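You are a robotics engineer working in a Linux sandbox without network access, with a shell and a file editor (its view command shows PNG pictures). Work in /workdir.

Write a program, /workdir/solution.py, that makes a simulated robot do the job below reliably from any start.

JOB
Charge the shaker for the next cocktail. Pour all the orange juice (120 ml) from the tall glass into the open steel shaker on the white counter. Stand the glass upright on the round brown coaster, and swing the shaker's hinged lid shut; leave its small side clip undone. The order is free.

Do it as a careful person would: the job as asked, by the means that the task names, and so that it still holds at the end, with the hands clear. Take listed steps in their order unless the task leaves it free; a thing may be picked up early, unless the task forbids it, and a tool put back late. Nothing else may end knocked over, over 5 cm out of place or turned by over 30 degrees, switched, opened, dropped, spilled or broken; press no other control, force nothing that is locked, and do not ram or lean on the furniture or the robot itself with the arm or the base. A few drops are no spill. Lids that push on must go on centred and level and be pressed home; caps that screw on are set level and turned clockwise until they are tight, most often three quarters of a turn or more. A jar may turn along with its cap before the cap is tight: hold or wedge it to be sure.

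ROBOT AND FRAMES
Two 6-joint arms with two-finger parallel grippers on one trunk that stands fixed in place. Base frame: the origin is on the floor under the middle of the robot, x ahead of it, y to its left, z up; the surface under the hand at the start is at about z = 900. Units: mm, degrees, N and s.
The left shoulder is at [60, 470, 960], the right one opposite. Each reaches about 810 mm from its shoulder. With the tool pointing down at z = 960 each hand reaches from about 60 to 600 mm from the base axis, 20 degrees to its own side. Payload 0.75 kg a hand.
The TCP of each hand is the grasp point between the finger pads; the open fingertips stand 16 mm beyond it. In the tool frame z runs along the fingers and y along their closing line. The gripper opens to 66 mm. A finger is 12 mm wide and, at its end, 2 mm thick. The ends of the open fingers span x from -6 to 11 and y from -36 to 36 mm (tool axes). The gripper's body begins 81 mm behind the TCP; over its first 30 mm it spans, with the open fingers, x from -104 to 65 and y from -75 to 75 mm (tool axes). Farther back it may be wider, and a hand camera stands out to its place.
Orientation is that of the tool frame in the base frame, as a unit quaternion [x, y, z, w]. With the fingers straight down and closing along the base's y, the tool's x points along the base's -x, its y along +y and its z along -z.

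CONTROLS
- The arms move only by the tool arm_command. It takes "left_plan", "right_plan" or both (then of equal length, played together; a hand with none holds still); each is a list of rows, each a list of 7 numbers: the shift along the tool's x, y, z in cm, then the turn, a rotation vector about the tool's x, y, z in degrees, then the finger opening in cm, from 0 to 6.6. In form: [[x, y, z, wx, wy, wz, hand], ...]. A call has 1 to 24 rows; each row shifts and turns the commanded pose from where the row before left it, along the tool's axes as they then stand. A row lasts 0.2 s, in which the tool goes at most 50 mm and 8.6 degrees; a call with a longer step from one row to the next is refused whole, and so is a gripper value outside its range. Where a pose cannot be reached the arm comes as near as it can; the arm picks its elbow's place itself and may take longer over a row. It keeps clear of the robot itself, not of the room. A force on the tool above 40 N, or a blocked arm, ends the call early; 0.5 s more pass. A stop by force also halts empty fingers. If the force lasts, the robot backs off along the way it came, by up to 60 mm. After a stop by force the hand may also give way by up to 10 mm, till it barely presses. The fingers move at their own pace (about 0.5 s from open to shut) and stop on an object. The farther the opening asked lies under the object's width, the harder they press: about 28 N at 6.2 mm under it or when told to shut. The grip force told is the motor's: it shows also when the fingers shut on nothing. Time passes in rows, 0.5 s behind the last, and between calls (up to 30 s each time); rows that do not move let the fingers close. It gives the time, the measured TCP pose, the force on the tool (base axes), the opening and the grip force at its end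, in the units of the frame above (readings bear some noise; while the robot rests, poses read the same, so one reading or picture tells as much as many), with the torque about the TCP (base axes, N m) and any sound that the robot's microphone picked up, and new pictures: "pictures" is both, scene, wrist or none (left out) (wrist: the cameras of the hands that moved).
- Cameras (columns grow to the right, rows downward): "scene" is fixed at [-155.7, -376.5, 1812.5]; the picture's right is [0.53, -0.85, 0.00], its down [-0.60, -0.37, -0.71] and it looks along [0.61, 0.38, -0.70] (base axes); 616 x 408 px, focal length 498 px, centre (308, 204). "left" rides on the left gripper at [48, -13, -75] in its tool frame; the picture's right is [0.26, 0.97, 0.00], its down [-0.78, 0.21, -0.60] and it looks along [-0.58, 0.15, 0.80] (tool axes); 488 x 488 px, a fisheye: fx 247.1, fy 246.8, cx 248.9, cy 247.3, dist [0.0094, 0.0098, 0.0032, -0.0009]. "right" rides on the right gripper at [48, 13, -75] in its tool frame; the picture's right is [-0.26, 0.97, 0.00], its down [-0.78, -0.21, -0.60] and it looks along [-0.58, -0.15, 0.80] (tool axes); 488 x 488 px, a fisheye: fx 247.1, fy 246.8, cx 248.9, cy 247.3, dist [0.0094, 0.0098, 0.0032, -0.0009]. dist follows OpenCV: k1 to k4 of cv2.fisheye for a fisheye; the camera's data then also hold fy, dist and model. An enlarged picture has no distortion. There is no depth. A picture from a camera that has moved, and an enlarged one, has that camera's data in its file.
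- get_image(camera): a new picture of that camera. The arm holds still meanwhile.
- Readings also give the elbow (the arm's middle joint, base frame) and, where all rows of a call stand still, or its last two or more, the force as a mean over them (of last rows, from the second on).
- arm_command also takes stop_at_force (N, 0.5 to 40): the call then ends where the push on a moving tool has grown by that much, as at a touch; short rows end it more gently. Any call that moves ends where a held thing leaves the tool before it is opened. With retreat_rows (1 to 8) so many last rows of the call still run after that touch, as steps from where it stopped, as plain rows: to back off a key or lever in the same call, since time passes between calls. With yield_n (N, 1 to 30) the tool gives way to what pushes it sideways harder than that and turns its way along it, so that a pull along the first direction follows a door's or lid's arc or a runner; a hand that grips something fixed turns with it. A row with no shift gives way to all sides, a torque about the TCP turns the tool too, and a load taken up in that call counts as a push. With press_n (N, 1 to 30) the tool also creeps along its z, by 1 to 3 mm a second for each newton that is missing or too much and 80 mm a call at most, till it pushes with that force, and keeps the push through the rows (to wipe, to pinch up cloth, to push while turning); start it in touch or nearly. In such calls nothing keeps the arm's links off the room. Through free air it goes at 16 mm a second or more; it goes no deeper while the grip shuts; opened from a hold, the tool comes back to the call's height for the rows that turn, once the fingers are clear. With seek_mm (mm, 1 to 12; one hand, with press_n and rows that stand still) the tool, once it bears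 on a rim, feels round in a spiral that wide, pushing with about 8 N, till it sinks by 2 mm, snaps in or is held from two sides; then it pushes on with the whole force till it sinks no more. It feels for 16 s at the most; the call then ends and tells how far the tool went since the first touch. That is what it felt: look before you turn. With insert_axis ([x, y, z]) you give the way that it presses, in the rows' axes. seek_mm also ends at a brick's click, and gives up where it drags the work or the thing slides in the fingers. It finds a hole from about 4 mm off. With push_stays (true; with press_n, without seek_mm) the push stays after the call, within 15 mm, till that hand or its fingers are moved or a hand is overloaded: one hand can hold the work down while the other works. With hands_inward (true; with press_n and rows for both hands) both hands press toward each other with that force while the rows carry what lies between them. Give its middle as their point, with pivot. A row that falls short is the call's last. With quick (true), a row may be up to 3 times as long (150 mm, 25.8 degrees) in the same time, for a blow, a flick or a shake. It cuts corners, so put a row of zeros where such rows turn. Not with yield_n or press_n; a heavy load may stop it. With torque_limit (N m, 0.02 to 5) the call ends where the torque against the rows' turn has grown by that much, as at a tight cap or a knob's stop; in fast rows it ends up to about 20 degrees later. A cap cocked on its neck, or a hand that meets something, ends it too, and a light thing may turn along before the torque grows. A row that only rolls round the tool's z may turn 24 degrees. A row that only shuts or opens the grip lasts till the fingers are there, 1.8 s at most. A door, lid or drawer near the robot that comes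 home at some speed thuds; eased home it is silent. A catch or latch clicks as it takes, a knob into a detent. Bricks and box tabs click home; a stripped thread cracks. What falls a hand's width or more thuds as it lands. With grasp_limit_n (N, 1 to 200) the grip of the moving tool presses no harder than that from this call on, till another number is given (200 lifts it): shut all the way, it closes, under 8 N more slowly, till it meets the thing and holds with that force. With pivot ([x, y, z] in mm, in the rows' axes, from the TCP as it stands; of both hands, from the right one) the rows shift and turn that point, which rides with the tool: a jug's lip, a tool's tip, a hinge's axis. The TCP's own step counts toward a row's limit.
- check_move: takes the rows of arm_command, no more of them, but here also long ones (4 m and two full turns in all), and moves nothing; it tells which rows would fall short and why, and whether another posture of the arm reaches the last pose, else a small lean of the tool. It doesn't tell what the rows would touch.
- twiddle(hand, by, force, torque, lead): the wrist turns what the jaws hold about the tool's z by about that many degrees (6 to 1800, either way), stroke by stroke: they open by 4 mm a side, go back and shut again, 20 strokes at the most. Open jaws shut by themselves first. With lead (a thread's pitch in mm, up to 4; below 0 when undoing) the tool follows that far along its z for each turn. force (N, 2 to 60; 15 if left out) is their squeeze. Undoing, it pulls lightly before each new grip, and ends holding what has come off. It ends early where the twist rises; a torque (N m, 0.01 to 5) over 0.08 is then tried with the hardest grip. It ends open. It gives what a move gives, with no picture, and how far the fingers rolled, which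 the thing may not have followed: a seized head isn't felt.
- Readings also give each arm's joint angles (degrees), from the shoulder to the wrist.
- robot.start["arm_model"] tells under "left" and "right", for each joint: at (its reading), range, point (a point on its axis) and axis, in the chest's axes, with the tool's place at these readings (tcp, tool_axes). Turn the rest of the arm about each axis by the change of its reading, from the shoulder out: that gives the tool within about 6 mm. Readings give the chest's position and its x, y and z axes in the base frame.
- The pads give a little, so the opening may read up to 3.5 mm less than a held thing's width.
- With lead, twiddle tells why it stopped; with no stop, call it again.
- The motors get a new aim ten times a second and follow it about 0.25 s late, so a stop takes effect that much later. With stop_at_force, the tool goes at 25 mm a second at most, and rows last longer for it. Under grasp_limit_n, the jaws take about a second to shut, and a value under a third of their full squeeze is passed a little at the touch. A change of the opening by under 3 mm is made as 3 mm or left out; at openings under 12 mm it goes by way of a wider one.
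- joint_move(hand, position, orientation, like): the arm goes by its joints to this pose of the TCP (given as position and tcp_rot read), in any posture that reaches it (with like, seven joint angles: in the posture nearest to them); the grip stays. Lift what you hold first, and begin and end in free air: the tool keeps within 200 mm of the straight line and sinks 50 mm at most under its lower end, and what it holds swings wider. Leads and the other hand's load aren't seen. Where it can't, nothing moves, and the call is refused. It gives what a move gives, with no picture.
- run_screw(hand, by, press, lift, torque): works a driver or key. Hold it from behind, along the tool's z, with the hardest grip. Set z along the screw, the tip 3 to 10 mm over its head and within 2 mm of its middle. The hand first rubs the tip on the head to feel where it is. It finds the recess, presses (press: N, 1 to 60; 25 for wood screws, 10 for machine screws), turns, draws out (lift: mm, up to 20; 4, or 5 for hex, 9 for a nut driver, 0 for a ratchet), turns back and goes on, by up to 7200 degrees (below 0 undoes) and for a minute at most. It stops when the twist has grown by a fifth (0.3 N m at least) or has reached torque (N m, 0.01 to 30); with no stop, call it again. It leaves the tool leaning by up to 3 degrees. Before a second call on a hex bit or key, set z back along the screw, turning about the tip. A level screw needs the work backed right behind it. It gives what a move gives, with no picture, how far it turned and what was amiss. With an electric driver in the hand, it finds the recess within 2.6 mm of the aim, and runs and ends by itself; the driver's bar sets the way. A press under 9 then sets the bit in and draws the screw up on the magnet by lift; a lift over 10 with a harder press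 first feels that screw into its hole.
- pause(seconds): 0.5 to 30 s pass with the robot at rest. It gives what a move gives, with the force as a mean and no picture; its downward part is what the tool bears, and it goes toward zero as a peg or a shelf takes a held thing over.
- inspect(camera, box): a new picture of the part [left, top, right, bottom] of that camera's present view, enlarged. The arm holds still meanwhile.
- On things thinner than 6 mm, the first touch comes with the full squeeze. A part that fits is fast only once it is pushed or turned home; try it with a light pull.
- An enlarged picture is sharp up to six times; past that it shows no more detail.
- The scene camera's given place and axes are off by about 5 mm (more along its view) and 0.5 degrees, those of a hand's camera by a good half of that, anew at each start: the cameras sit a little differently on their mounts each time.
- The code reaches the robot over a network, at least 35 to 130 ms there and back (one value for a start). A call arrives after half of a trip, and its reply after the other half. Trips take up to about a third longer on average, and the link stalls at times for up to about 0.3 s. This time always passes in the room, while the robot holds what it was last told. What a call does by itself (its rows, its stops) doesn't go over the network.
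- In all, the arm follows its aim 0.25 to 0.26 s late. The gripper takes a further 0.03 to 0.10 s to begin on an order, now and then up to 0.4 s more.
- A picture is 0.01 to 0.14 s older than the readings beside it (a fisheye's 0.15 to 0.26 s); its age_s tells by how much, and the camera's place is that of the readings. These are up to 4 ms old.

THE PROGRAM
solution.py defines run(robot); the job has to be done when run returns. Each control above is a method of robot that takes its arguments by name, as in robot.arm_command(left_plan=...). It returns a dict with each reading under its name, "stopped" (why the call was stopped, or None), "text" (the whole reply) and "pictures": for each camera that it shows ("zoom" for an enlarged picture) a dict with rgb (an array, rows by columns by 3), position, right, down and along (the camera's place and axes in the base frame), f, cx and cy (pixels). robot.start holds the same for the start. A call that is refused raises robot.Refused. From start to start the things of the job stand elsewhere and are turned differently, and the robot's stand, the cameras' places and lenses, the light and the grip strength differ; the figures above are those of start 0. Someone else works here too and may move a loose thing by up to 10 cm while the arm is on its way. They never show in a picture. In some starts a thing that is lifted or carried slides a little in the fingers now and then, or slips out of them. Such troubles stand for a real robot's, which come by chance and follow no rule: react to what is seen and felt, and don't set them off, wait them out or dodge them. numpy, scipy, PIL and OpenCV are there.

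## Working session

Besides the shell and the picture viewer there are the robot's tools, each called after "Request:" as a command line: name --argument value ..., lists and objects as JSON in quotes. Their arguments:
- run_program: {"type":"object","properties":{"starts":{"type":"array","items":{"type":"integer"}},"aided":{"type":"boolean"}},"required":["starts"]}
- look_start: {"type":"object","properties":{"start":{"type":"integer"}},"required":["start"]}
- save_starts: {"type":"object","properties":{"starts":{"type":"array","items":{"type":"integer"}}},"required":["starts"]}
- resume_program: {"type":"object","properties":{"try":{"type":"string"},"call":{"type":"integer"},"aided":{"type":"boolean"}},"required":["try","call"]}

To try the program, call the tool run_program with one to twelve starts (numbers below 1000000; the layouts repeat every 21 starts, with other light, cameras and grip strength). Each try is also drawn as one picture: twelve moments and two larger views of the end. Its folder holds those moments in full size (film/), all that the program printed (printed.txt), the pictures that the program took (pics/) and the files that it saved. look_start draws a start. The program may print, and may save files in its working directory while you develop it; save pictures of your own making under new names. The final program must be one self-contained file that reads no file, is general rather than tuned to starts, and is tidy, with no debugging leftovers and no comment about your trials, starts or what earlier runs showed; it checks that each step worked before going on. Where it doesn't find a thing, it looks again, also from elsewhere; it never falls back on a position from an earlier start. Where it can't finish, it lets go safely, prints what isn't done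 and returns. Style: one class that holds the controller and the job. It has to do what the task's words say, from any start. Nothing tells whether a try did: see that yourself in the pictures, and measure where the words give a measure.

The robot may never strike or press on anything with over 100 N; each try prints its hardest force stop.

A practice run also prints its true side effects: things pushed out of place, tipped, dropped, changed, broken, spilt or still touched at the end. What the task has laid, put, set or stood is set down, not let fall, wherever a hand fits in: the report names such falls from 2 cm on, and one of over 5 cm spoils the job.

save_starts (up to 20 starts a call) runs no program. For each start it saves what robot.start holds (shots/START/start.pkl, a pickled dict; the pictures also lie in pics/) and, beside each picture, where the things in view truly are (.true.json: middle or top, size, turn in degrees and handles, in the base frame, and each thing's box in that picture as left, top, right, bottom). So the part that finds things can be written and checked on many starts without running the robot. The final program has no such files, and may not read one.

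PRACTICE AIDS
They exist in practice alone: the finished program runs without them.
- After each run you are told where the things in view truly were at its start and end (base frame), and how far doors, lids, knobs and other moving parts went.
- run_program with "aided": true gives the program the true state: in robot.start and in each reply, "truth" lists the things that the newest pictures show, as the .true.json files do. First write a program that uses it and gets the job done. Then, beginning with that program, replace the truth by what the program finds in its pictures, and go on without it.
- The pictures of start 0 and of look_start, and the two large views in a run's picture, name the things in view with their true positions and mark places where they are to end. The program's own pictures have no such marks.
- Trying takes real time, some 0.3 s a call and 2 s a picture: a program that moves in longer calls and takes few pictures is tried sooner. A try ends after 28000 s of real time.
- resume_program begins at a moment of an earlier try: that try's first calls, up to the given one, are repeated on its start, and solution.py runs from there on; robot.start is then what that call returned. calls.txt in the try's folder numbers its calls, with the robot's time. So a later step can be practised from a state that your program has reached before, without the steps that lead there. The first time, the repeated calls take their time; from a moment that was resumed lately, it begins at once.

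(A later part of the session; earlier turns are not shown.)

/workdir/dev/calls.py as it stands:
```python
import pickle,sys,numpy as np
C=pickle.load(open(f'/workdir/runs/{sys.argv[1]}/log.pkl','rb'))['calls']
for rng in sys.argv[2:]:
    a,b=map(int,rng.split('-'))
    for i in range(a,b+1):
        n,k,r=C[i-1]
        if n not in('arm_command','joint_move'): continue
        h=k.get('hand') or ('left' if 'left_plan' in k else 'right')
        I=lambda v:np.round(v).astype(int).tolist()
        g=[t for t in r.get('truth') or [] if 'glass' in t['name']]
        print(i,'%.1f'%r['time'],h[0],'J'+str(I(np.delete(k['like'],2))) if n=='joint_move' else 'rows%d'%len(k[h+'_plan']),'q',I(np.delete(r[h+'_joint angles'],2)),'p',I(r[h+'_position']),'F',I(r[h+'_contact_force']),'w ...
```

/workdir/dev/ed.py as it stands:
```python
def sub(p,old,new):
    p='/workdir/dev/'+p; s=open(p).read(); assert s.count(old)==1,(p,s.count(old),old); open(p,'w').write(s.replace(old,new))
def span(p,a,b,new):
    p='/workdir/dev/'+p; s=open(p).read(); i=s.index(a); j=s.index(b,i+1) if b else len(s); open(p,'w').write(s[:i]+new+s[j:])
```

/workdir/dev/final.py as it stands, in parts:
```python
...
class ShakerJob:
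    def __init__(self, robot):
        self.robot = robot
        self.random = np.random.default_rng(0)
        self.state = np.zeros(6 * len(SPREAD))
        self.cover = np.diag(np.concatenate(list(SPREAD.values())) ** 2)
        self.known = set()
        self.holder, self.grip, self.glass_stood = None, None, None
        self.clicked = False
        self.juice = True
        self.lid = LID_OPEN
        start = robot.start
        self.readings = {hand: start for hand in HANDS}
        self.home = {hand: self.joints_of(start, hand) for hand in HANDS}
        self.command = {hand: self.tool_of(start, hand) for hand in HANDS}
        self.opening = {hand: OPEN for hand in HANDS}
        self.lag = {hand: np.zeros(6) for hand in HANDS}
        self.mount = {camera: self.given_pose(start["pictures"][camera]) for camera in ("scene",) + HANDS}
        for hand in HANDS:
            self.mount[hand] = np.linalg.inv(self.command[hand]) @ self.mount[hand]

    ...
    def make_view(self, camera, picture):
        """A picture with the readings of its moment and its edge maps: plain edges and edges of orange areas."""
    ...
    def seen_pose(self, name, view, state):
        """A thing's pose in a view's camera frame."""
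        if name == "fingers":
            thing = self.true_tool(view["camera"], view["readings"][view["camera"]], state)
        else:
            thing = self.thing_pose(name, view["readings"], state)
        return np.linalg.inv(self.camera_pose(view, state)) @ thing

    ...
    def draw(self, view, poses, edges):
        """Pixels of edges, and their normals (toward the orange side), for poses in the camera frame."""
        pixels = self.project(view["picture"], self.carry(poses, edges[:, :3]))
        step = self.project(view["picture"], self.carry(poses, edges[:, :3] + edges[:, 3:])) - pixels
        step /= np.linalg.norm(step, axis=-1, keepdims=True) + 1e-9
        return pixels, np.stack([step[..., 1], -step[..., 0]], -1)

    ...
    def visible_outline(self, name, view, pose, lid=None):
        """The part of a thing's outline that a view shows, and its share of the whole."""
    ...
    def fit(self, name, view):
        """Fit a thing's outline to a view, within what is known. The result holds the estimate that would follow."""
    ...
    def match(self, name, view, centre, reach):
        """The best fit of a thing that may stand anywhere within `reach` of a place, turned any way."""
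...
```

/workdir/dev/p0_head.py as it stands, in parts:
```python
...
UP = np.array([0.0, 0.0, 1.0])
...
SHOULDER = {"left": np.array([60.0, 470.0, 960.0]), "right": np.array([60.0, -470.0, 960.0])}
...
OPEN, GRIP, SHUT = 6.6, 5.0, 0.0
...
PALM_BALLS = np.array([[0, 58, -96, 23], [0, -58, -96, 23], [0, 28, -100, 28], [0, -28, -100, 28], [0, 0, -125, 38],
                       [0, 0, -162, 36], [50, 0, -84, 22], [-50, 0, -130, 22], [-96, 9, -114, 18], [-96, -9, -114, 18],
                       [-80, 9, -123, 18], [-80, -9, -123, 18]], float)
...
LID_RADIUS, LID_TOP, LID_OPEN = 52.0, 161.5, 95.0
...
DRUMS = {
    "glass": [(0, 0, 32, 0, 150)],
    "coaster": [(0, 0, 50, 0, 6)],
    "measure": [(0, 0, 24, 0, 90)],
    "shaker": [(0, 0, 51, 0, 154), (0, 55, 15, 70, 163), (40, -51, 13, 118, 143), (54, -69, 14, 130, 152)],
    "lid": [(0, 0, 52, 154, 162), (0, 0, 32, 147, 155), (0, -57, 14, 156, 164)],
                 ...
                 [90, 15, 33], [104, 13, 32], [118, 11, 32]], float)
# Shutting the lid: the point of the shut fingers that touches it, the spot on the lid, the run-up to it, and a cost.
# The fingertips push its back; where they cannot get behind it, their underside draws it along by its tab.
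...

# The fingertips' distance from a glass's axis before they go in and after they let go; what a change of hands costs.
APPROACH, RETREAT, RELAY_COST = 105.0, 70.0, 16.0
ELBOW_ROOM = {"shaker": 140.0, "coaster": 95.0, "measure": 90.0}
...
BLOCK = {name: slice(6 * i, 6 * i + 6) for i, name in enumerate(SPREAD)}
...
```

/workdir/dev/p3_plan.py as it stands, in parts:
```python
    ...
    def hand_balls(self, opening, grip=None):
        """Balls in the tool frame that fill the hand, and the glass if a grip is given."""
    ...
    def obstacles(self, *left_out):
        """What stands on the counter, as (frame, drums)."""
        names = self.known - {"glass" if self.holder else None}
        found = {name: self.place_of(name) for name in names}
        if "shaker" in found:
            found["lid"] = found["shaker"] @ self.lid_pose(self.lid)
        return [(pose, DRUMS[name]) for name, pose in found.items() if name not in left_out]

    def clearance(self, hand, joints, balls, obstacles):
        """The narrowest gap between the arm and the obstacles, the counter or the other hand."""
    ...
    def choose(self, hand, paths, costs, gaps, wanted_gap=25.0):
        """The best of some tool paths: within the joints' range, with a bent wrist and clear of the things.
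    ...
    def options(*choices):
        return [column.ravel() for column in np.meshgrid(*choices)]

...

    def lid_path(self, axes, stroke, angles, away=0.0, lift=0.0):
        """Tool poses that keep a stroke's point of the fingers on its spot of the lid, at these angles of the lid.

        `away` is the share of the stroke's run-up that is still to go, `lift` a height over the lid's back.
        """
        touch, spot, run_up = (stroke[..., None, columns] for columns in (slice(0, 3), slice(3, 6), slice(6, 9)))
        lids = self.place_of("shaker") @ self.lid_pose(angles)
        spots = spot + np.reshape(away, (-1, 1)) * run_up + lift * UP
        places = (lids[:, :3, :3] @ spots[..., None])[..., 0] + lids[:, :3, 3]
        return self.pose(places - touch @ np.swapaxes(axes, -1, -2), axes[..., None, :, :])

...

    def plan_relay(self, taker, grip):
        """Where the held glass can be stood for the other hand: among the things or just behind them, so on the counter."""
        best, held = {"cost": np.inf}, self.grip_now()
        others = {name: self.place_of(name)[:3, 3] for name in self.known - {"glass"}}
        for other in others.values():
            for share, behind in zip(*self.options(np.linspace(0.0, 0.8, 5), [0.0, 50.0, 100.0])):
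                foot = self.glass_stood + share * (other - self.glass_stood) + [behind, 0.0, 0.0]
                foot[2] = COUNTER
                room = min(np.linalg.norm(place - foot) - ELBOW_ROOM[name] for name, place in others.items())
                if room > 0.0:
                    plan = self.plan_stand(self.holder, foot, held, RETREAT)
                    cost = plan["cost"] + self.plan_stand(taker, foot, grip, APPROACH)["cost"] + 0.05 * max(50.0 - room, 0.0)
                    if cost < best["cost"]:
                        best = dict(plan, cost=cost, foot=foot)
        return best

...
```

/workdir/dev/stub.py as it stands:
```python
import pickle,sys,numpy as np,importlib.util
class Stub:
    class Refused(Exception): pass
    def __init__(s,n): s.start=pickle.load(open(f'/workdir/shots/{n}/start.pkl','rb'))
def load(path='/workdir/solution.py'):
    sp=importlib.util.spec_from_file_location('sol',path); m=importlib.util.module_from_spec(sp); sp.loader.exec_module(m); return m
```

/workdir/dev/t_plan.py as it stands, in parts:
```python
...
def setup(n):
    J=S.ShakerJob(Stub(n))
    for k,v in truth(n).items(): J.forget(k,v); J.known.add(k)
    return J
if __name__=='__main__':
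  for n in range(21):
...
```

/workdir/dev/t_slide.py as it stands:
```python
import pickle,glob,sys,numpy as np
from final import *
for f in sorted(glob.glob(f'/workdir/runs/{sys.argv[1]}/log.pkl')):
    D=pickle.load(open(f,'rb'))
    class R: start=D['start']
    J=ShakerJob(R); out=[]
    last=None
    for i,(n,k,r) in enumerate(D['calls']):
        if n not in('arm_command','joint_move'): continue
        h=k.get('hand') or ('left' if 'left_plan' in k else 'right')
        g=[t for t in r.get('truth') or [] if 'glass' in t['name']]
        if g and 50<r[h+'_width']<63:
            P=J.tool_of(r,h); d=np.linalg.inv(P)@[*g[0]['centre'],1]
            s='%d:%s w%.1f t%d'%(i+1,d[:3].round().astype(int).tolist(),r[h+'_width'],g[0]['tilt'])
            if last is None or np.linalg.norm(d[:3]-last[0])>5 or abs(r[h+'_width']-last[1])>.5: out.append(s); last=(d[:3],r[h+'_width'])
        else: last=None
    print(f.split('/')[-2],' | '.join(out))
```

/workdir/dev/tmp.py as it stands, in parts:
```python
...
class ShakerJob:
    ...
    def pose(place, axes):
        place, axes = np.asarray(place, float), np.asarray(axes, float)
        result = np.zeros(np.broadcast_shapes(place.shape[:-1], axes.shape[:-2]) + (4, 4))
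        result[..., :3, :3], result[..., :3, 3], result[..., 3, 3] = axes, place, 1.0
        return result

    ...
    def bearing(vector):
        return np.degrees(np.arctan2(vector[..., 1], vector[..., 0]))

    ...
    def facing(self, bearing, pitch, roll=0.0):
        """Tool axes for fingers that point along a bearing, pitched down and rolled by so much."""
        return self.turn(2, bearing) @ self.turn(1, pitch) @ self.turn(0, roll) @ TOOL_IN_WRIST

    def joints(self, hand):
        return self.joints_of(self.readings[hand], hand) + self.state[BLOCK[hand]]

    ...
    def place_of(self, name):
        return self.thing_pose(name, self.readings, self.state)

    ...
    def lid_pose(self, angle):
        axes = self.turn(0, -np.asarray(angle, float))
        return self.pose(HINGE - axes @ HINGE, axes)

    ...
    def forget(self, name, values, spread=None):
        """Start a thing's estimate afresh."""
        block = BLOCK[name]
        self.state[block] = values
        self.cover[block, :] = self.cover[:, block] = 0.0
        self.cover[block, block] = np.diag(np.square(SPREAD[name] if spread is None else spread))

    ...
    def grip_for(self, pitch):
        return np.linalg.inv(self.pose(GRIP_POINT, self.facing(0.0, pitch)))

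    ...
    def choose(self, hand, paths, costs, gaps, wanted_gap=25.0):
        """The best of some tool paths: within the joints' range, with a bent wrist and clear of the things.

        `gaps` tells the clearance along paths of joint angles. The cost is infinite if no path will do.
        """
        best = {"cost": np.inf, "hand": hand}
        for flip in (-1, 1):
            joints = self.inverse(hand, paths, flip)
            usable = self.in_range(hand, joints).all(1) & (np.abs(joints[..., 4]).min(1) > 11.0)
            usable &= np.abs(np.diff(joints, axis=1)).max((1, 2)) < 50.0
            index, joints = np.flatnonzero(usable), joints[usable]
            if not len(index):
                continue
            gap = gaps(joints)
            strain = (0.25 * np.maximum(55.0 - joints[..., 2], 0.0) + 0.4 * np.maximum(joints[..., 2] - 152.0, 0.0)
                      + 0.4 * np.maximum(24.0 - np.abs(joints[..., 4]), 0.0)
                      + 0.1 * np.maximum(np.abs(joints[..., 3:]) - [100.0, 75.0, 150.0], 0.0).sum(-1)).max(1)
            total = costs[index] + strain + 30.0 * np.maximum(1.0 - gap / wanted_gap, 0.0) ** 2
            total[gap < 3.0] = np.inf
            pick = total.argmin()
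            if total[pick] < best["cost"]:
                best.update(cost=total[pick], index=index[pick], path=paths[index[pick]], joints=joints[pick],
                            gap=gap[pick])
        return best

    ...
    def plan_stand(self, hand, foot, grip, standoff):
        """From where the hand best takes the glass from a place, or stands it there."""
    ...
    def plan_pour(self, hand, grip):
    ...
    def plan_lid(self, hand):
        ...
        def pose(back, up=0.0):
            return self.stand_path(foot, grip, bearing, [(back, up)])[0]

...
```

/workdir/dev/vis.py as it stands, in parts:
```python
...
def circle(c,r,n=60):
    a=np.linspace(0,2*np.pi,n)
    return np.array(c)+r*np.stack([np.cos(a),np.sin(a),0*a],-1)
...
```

```bash
cd /workdir/dev; cat > replay.py <<'E'
import pickle,sys,numpy as np,cv2
import final
from final import *
def load(run):
    return pickle.load(open(f'/workdir/runs/{run}/log.pkl','rb'))
def job(D,e,cls=ShakerJob):
    class R: start=D['start']
    J=cls(R)
    for k,v in e['job'].items(): setattr(J,k,v.copy() if hasattr(v,'copy') else v)
    J.readings=dict(e['readings'])
    pic=dict(e['picture'],rgb=cv2.imdecode(e['picture']['rgb'],1))
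    return J,J.make_view(e['camera'],pic)
def overlay(J,name,view,results,size=420,gamma=.7):
    im=view['picture']['rgb']; k=size/im.shape[0]
    im=cv2.resize((255*(im/255.)**gamma).astype(np.uint8),None,fx=k,fy=k,interpolation=cv2.INTER_AREA if k<1 else cv2.INTER_CUBIC)
    for st,col in zip(results,[(0,255,0),(255,0,255),(0,200,255)]):
        P=J.seen_pose(name,view,st); ed,o,sh=J.visible_outline(name,view,P)
        if len(ed):
            for p in J.draw(view,P,ed)[0]: cv2.circle(im,(int((p[0]+.5)*k),int((p[1]+.5)*k)),1,col,-1)
    return im[:,:size] if im.shape[1]<=size else im
def sheet(ims,path,cols=3):
    h=max(i.shape[0] for i in ims); w=max(i.shape[1] for i in ims)
    S=np.zeros((h*((len(ims)+cols-1)//cols),w*cols,3),np.uint8)
    for n,i in enumerate(ims): S[n//cols*h:n//cols*h+i.shape[0],n%cols*w:n%cols*w+i.shape[1]]=i
    cv2.imwrite(path,S[...,::-1])
if __name__=='__main__':
    ims=[]
    for a in sys.argv[1:]:
        run,ns=a.split(':'); D=load(run)
        for n in map(int,ns.split(',')):
            for e in D['log']:
                if e['n']==n and e['name']!='fingers':
                    J,v=job(D,e)
                    r=J.fit(e['name'],v) if e['what']=='fit' else J.match(e['name'],v,*e['args'])
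                    im=overlay(J,e['name'],v,[r['state']]).copy()
                    cv2.putText(im,'%s:%d %s %.2f sh%.2f'%(run[4:],n,e['name'],r['mark'],r['share']),(4,14),0,.5,(255,255,0),1); ims.append(im)
    sheet(ims,'/tmp/replay.png')
E
python replay.py 011_start1:3,46,47 011_start3:65,66 011_start8:1,6 011_start4:59,68
```

```text
(no output)
```

View /tmp/replay.png

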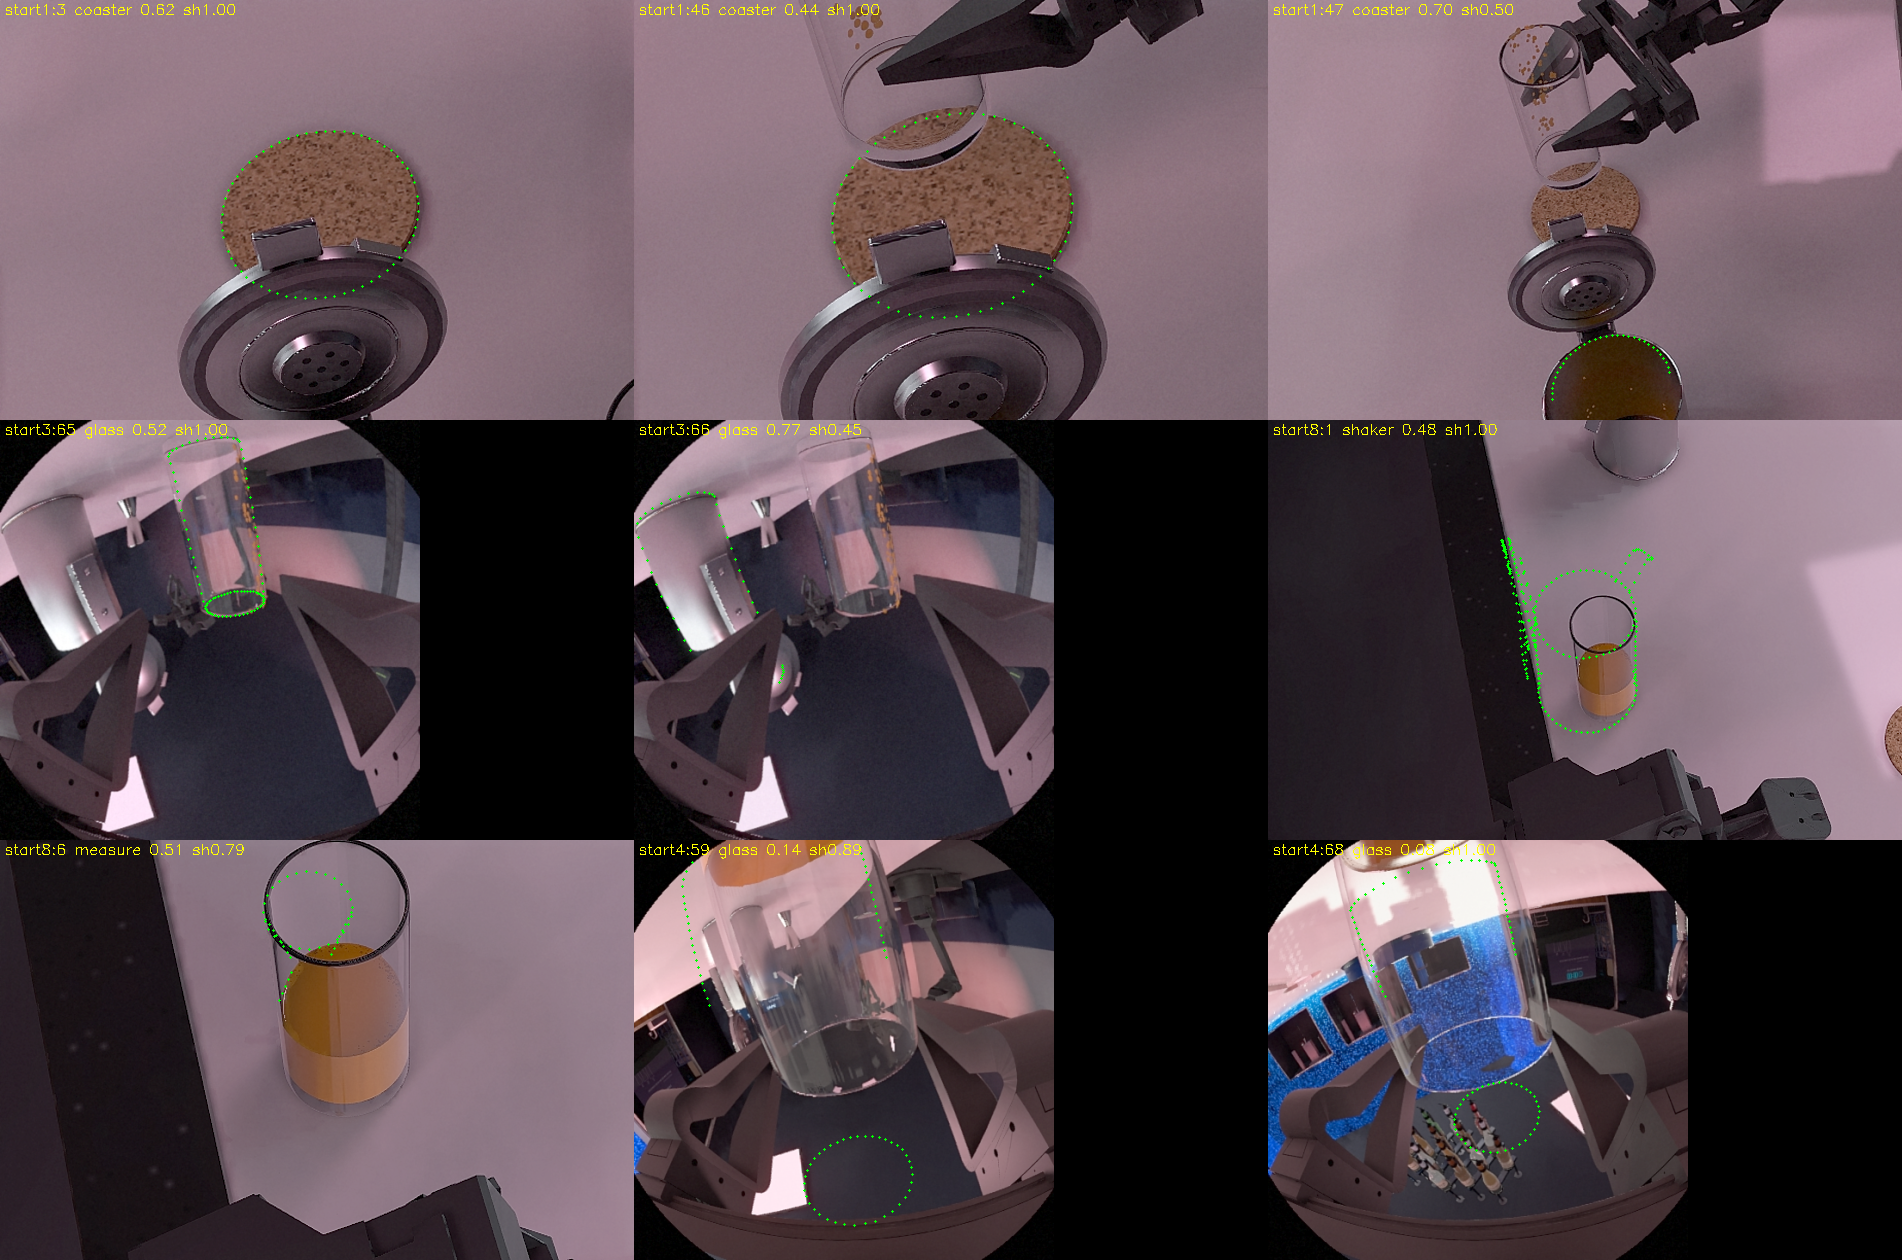

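```bash
cd /workdir/dev
cat t_plan.py; cat ed.py build.sh
```

```text
import sys,json,time; sys.path.insert(0,'dev')
from stub import *
S=load('/workdir/dev/tmp.py')
NM={'glass':'tall glass','coaster':'coaster','shaker':'shaker','measure':'spirit measure'}
def truth(n):
    T={}
    for c in ('scene','left','right'):
        for t in json.load(open(f'/workdir/shots/{n}/pics/000_{c}.true.json'))['things']:
            for k,v in NM.items():
                if t['name'].endswith(v):
                    p=np.array(t['centre']); p[2]=900
                    if k=='shaker': a=np.radians(t['yaw']); p[:2]-=5*np.array([-np.sin(a),np.cos(a)])
                    T[k]=[*p,0,0,t['yaw']]
    return T
def setup(n):
    J=S.ShakerJob(Stub(n))
    for k,v in truth(n).items(): J.forget(k,v); J.known.add(k)
    return J
if __name__=='__main__':
  for n in range(21):
    J=setup(n); t0=time.time(); o=[]
    g=J.place_of('glass')[:3,3]; c=J.place_of('coaster')[:3,3]+S.UP*6
    for h in S.HANDS:
        L=[]
        for b in S.GRIP_PITCHES:
            G=J.grip_for(b); a=J.plan_stand(h,g,G,105); p=J.plan_pour(h,G); d=J.plan_stand(h,c,G,65)
            L.append((a['cost']+p['cost']+min(d['cost'],60),b,a,p,d))
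        t,b,a,p,d=min(L,key=lambda x:x[0])
        f=lambda p,pt:'%3.0f/g%2.0f/a%3.0f'%(p['cost'],min(p['gap'],99),p['bearing']-J.bearing(pt-S.SHOULDER[h])) if np.isfinite(p['cost']) else '    ---     '
        l=J.plan_lid(h)
        o.append('%s b%2d %s %s s%4d o%2d %s lid %3.0f'%(h[0],b,f(a,g),f(p,J.place_of('shaker')[:3,3]),p['side'],p['offset'],f(d,c),l['cost']))
    print('%2d'%n,' | '.join(o),'%.1fs'%(time.time()-t0))
def sub(p,old,new):
    p='/workdir/dev/'+p; s=open(p).read(); assert s.count(old)==1,(p,s.count(old),old); open(p,'w').write(s.replace(old,new))
def span(p,a,b,new):
    p='/workdir/dev/'+p; s=open(p).read(); i=s.index(a); j=s.index(b,i+1) if b else len(s); open(p,'w').write(s[:i]+new+s[j:])
#!/bin/sh
cd /workdir/dev; cat p0_head.py p1_geometry.py p2_vision.py p3_plan.py p4_motion.py p5_job.py > final.py
if [ "$1" = final ]; then cp final.py ../solution.py; else cat final.py p9_dev.py > ../solution.py; fi
cp final.py tmp.py; python -m py_compile ../solution.py && python -m pyflakes final.py 2>/dev/null; wc -l final.py
```

```bash
cd /workdir/dev; cat > t_q2.py <<'E'
from t_plan import *
src=open('tmp.py').read().replace("0.25 * np.maximum(55.0 - joints[..., 2], 0.0)","0.03 * np.maximum(68.0 - joints[..., 2], 0.0) ** 2")
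open('/tmp/alt.py','w').write(src)
import t_plan; S=t_plan.S=load('/tmp/alt.py')
for n in range(21):
    J=setup(n); o=[]
    g=J.place_of('glass')[:3,3]; c=J.place_of('coaster')[:3,3]+S.UP*6
    for h in S.HANDS:
        L=[]
        for b in S.GRIP_PITCHES:
            G=J.grip_for(b); a=J.plan_stand(h,g,G,105); p=J.plan_pour(h,G); d=J.plan_stand(h,c,G,65)
            L.append((min(a['cost'],16)+p['cost']+min(d['cost'],16),b,a,p,d))
        t,b,a,p,d=min(L,key=lambda x:x[0])
        f=lambda p:'%2.0f/g%2.0f/e%3.0f'%(p['cost'],min(p['gap'],99),p['joints'][:,2].min()) if np.isfinite(p['cost']) else '    ---    '
        o.append('%s%2d %s %s %s L %s'%(h[0],b,f(a),f(p),f(d),f(J.plan_lid(h))))
    print('%2d'%n,' | '.join(o))
E
python t_q2.py
```

```text
 0 l 5 15/g21/e 47 18/g12/e 79     ---     L  4/g37/e 66 | r 5  1/g21/e126  2/g28/e 70  1/g25/e137 L 20/g16/e 57
 1 l20  1/g41/e117  2/g28/e 88     ---     L 19/g15/e 60 | r 5  1/g21/e 96 20/g13/e 53  0/g25/e104 L 17/g21/e 51
 2 l 5     ---     13/g13/e 95     ---     L  1/g24/e 75 | r 5  5/g21/e140  4/g26/e 66  0/g25/e123 L  4/g37/e 67
 3 l 5  2/g21/e 89  6/g24/e 58     ---     L  4/g24/e 69 | r 5  2/g21/e131 32/g 5/e 53  0/g25/e110 L 11/g24/e 58
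 4 l12  1/g32/e 73  3/g22/e 78     ---     L 23/g21/e 59 | r 5  1/g21/e110     ---      1/g25/e 91 L     ---    
 5 l28     ---      3/g25/e 93     ---     L  5/g29/e 66 | r 5  1/g21/e100 16/g11/e 61  0/g25/e105 L  6/g38/e 64
 6 l 5 12/g15/e 54  3/g24/e 65     ---     L     ---     | r 5  4/g21/e138 14/g15/e 58  0/g25/e136 L  1/g27/e 77
 7 l 5     ---      5/g22/e 71     ---     L  4/g21/e 65 | r 5  3/g21/e134 17/g11/e 60  2/g25/e138 L  5/g21/e 67
 8 l 5  2/g21/e 82  2/g26/e108     ---     L  5/g31/e 64 | r 5  4/g21/e136 22/g25/e 44  0/g25/e104 L     ---    
 9 l 5     ---     15/g14/e 72     ---     L  1/g28/e 95 | r 5  4/g21/e137  4/g19/e 68  0/g25/e 98 L  1/g26/e 66
10 l 5     ---      3/g28/e 84  2/g25/e 63 L 12/g28/e 61 | r12  1/g32/e 81 19/g24/e 46  0/g36/e127 L     ---    
11 l12 62/g 6/e 30  3/g23/e 98     ---     L 18/g22/e 64 | r 5  1/g21/e 99 13/g15/e 66  0/g25/e132 L  1/g23/e 73
12 l12  1/g32/e 75  2/g25/e 78     ---     L 25/g20/e 56 | r 5  2/g21/e129 18/g10/e 64  0/g25/e128 L  8/g28/e 62
13 l 5     ---     15/g13/e 58     ---     L  6/g30/e 68 | r 5  2/g21/e 97 15/g13/e 63  2/g25/e139 L  7/g37/e 61
14 l 5  2/g21/e 83  3/g28/e 94     ---     L  8/g26/e 66 | r 5  4/g21/e135  8/g22/e 59  0/g25/e116 L     ---    
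15 l20     ---      2/g28/e 76     ---     L 17/g21/e 56 | r 5  2/g21/e130 15/g13/e 99  0/g25/e108 L  1/g23/e 69
16 l 5     ---      5/g19/e 87     ---     L  1/g30/e 80 | r12  5/g22/e 78  3/g21/e 67  1/g36/e136 L 52/g20/e 36
17 l12  4/g21/e 70  3/g22/e 81     ---     L 22/g21/e 63 | r 5  4/g21/e135  7/g21/e 63  2/g25/e138 L  2/g25/e 70
18 l 5     ---      3/g24/e 64     ---     L  9/g34/e 68 | r 5  2/g21/e131 22/g10/e 55  0/g25/e101 L  7/g27/e 60
19 l20  6/g17/e 65  3/g22/e108 26/g 4/e 57 L 16/g21/e 70 | r 5  3/g19/e 71 13/g13/e 70  0/g25/e112 L  4/g25/e 62
20 l 5 32/g 7/e 46  4/g22/e 71     ---     L  1/g29/e 80 | r12  2/g32/e130  3/g23/e 77  1/g36/e110 L 25/g20/e 56
```

```bash
cd /workdir; grep -A40 "shut_lid" runs/011_start4/dev.txt | cut -c1-170 | head -50; python dev/calls.py 011_start4 93-125
```

```text
[89 114s] shut_lid
[90 114s]   fit shaker scene m 0.71 sh 1.00 su 0.2 err [ 9 13  0] yaw 1
[90 114s]  plan {'cost': 21, 'hand': 'left', 'gap': 22} [  0 -64   5] [-27  30  45  40  38 -40] [ -37    7  108  101   33 -113]
[90 114s] park right
[90 114s] travel right
[90 114s] REFUSED joint_move it found no way there; nothing moved [ 24. -24.   0. 107. -10.  63.  14.]
[91 116s] TRUTH moved coaster [608.0, -166.0, 903.0] [587.0, -180.0, 903.0] yaw -171.0 -172.0 tilt 0
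[93 119s] travel left
[97 124s]   fit shaker scene m 0.72 sh 0.95 su 0.2 err [ 9 13  0] yaw 1
[100 126s]   fit shaker left m 0.82 sh 0.21 su 1.4 err [10 12  0] yaw 1
[119 154s] park left
[119 154s] travel left
[121 158s] park right
[122 158s]   fit shaker scene m 0.63 sh 1.00 su 0.2 err [ 9 13  0] yaw 1
[123 158s]   fit glass right m 0.37 sh 0.88 su 6.3 err [ 40  -6 -12] tilt 91/84
[124 158s]   match glass right 125.0 m 0.07 sh 1.00 err [ 984 -548 -201] tilt 84/84
[124 158s] cpu 16
93 119.1 r J[0, -19, 91, 0, 109, 0] q [0, -19, 91, 0, 109, 0] p [300, -470, 1158] F [-11, 1, -17] w 58.8  
94 121.0 l J[28, 19, 42, -30, 54, 32] q [28, 19, 43, -30, 54, 32] p [617, 267, 1299] F [-17, 10, -13] w 65.9  
95 122.1 l J[27, 30, 45, -36, 41, 41] q [26, 30, 44, -36, 42, 40] p [687, 244, 1213] F [1, -2, 6] w 65.9  
96 123.7 l rows3 q [26, 30, 45, -36, 40, 41] p [688, 243, 1209] F [3, -3, 6] w 0.0  
98 125.3 l rows4 q [27, 29, 45, -36, 41, 41] p [685, 244, 1217] F [2, -1, -7] w 0.0  
99 126.5 l rows3 q [27, 30, 44, -36, 41, 41] p [687, 241, 1214] F [-18, 9, -8] w 0.0  
101 128.6 l rows7 q [27, 27, 51, -41, 38, 46] p [683, 245, 1198] F [26, -12, 8] w 0.0  
102 130.2 l rows5 q [28, 22, 62, -47, 35, 54] p [660, 247, 1193] F [22, -12, 7] w 0.0  
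104 132.1 l rows6 q [30, 15, 73, -56, 34, 64] p [630, 249, 1186] F [18, -12, 4] w 0.0  
106 134.8 l rows10 q [32, 10, 82, -63, 33, 73] p [603, 251, 1174] F [17, -10, 4] w 0.0  
108 137.2 l rows9 q [34, 6, 94, -76, 33, 88] p [572, 254, 1146] F [15, -8, 2] w 0.0  
110 140.1 l rows11 q [36, 5, 103, -88, 34, 102] p [555, 254, 1106] F [15, -8, 0] w 0.0  
112 143.0 l rows11 q [36, 6, 106, -95, 36, 111] p [551, 254, 1086] F [2, 0, 6] w 0.0  
113 144.4 l rows4 q [36, 7, 107, -97, 35, 113] p [551, 254, 1079] F [1, -4, 4] w 0.0  
114 145.6 l rows3 q [36, 7, 107, -98, 36, 114] p [552, 254, 1080] F [1, -2, 7] w 0.0  
115 147.0 l rows4 q [36, 8, 108, -100, 36, 116] p [552, 254, 1073] F [2, 0, 6] w 0.0  
116 148.6 l rows5 q [36, 8, 108, -100, 36, 117] p [552, 254, 1071] F [7, -5, 2] w 0.0  
117 150.2 l rows5 q [36, 8, 108, -101, 36, 118] p [552, 255, 1066] F [1, -2, 6] w 0.0  
118 152.4 l rows8 q [36, 3, 102, -84, 35, 98] p [549, 256, 1121] F [1, -1, -9] w 0.0  
119 154.0 l rows3 q [36, 3, 102, -84, 35, 98] p [549, 255, 1123] F [2, 1, -7] w 65.9  
120 156.0 l J[40, -22, 101, -43, 97, 57] q [40, -22, 101, -42, 96, 57] p [333, 416, 1167] F [5, -1, -4] w 65.9  
121 157.7 l J[0, -19, 91, 0, 109, 0] q [0, -19, 91, 0, 109, 0] p [300, 469, 1158] F [-9, -1, -12] w 65.9  Traceback (most recent call last):
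  File "/workdir/dev/calls.py", line 6, in <module>
    n,k,r=C[i-1]
          ~^^^^^
IndexError: list index out of range
```

```bash
cd /workdir/dev; cat t_lid.py; cat > e1.py <<'E'
from ed import *
span('p0_head.py','# Shutting the lid','\n# The fingertips\' distance','''# Shutting the lid: the shut fingers' tip, and strokes as the spot that it pushes on the lid's back, its run-up and a cost.
FINGERTIP = np.array([4.0, 0.0, 16.0])
STROKES = np.array([[0, -32, LID_TOP, 0, 0, 40, 0], [0, -32, LID_TOP, 0, 0, 60, 1],
                    [26, -22, LID_TOP, 0, 0, 50, 2], [-26, -22, LID_TOP, 0, 0, 50, 2],
                    [28, -14, LID_TOP, 25, 0, 34, 4], [-28, -14, LID_TOP, -25, 0, 34, 4]], float)
''')
span('p3_plan.py','    def lid_path','    def plan_relay','''    def lid_path(self, bearing, pitch, stroke, angles, away=0.0, lift=0.0):
        """Tool poses that keep the fingertips on a stroke's spot of the lid, at these angles of the lid.

        The fingers steepen as the lid comes down. `away` is the share of the run-up that is still to go,
        `lift` a height over the lid's back.
        """
        lids = self.place_of("shaker") @ self.lid_pose(angles)
        spots = stroke[..., None, :3] + np.reshape(away, (-1, 1)) * stroke[..., None, 3:6] + lift * UP
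        places = (lids[:, :3, :3] @ spots[..., None])[..., 0] + lids[:, :3, 3]
        pitches = pitch[..., None] + np.maximum(38.0 - pitch[..., None], 0.0) * (1.0 - angles / LID_OPEN)
        axes = self.facing(bearing[..., None], pitches)
        return self.pose(places - axes @ FINGERTIP, axes)

    def plan_lid(self, hand):
        aside, pitch, kind = self.options(np.arange(-70.0, 71.0, 10.0), np.arange(-5.0, 56.0, 10.0), range(len(STROKES)))
        shaker = self.place_of("shaker")
        bearings = self.bearing(shaker[:3, 3] - SHOULDER[hand]) + aside
        angles = np.append(self.lid, np.linspace(self.lid, 0.0, 6))
        balls = self.hand_balls(SHUT)

        def gaps(joints):
            found = [self.clearance(hand, joints[:, 0], balls, self.obstacles())]
            for step, angle in enumerate(angles):
                lid = [(shaker @ self.lid_pose(angle), DRUMS["lid"])]
                found.append(self.clearance(hand, joints[:, step], PALM_BALLS, self.obstacles("lid") + lid))
            return np.min(found, 0)

        glancing = self.facing(bearings, pitch)[:, :, 2] @ (shaker @ self.lid_pose(self.lid))[:3, 2]
        costs = 0.03 * np.abs(aside) + 0.08 * np.abs(pitch - 40.0) + 25.0 * np.maximum(glancing, 0.0) ** 2 + STROKES[kind, 6]
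        plan = self.choose(hand, self.lid_path(bearings, pitch, STROKES[kind], angles, np.eye(len(angles))[0]), costs, gaps, 20.0)
        index = plan.get("index", 0)
        return dict(plan, bearing=bearings[index], pitch=pitch[index], stroke=STROKES[kind[index]])

''')
sub('p3_plan.py',"0.25 * np.maximum(55.0 - joints[..., 2], 0.0)","0.025 * np.maximum(68.0 - joints[..., 2], 0.0) ** 2")
E
python e1.py; ./build.sh; cat > t_lid2.py <<'E'
from t_plan import *
def show(J):
    p=min(map(J.plan_lid,S.HANDS),key=lambda p:p['cost'])
    if not np.isfinite(p['cost']): return '---'
    sh=J.place_of('shaker')
    return '%s c%2.0f g%2.0f e%3.0f p%3.0f k%s gl%.2f'%(p['hand'][0],p['cost'],p['gap'],p['joints'][:,2].min(),p['pitch'],p['stroke'][[0,3,5]].astype(int),J.facing(p['bearing'],p['pitch'])[:,2]@sh[:3,1])
for n in range(21):
    J=setup(n); J.forget('glass',J.state[S.BLOCK['coaster']]+[0,0,6,0,0,0]); print(n,J.state[S.BLOCK['shaker']][[0,1,5]].round(),show(J))
J=setup(4); J.known={'shaker'}
for x in (350,450,550,600,650,700):
    o=[]
    for y in (-150,-50,50,150,250):
        c=[]
        for yaw in range(0,360,30):
            J.forget('shaker',[x,y,900,0,0,yaw]); c.append(min(J.plan_lid(h)['cost'] for h in S.HANDS))
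        c=np.array(c); o.append('%3.0f/%d'%(c[np.isfinite(c)].max() if np.isfinite(c).any() else 999,(~np.isfinite(c)).sum()))
    print(x,o)
E
python t_lid2.py
```

```text
from t_plan import *
rng=np.random.default_rng(0); J=setup(0); J.known={'shaker'}; bad=0; out=[]
for i in range(300):
    x,y,w=rng.uniform(300,680),rng.uniform(-150,290),rng.uniform(0,360)
    J.forget('shaker',[x,y,900,0,0,w]); P=[J.plan_lid(h) for h in S.HANDS]; p=min(P,key=lambda p:p['cost'])
    pour=min(J.plan_pour(h,J.grip_for(5))['cost'] for h in S.HANDS)
    out.append((p['cost'],pour))
    if p['cost']>28 or pour>24: print(round(x),round(y),'hinge',round((w+270)%360-180),'lid',round(p['cost'],1),round(p.get('gap',0)),'pour',round(pour,1))
print(np.percentile(np.minimum(out,99),[50,90,95],axis=0))
J=setup(4); p=J.plan_lid('left'); print(p['cost'],p['gap'],p['stroke'],p['joints'].round())
1104 final.py
0 [502.  -3.  12.] l c 3 g38 e 62 p 35 k[-26   0  50] gl-0.70
1 [ 500.  127. -164.] l c 9 g18 e 62 p -5 k[26  0 50] gl0.24
2 [353.  21.  46.] l c 1 g22 e 78 p 45 k[ 0  0 40] gl-0.65
3 [519.  54. 145.] l c 2 g17 e 65 p 25 k[ 0  0 40] gl-0.04
4 [593. 224. -93.] l c20 g16 e 54 p -5 k[-28 -25  34] gl0.47
5 [380. 128. 176.] l c 4 g30 e 66 p 25 k[ 0  0 60] gl0.05
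6 [ 430.  -73. -163.] r c 0 g28 e 88 p 35 k[ 0  0 40] gl-0.41
7 [446.  21. 142.] l c 2 g21 e 65 p 25 k[ 0  0 40] gl-0.14
8 [426. 164. -81.] l c 4 g31 e 64 p 25 k[ 0  0 60] gl0.02
9 [334.  91.  84.] l c 0 g23 e104 p 35 k[ 0  0 40] gl-0.55
10 [527.  96. -76.] l c 7 g24 e 62 p  5 k[-26   0  50] gl0.13
11 [ 350.   53. -132.] r c 0 g23 e 72 p 35 k[ 0  0 40] gl-0.18
12 [ 489.   70. -130.] r c 5 g31 e 59 p 25 k[26  0 50] gl-0.02
13 [553.  32.  60.] l c 7 g25 e 55 p 25 k[26  0 50] gl-0.89
14 [464.  81. -80.] l c 5 g26 e 66 p  5 k[ 0  0 60] gl0.11
15 [407. -17. 171.] r c 0 g23 e 69 p 45 k[ 0  0 40] gl-0.62
16 [407.  68. -12.] l c 0 g25 e 90 p 35 k[ 0  0 40] gl-0.50
17 [ 397.    2. -123.] r c 1 g21 e 68 p 35 k[ 0  0 40] gl-0.11
18 [492.  71. 168.] l c 5 g22 e 70 p  5 k[ 0  0 60] gl0.19
19 [ 360.  132. -140.] r c 4 g41 e 63 p 25 k[26  0 50] gl-0.36
20 [365.  34. -20.] l c 0 g26 e 90 p 35 k[ 0  0 40] gl-0.47
350 ['  7/0', '  3/0', '  3/0', '  7/0', '  8/0']
450 [' 17/0', '  7/0', '  7/0', ' 17/0', ' 17/0']
550 [' 45/0', ' 16/0', ' 16/0', ' 45/0', ' 25/0']
600 [' 21/1', ' 70/0', ' 70/0', ' 21/1', ' 36/0']
650 [' 39/1', ' 71/4', ' 71/4', ' 39/1', ' 56/0']
700 [' 63/3', '999/12', '999/12', ' 63/3', ' 69/1']
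```

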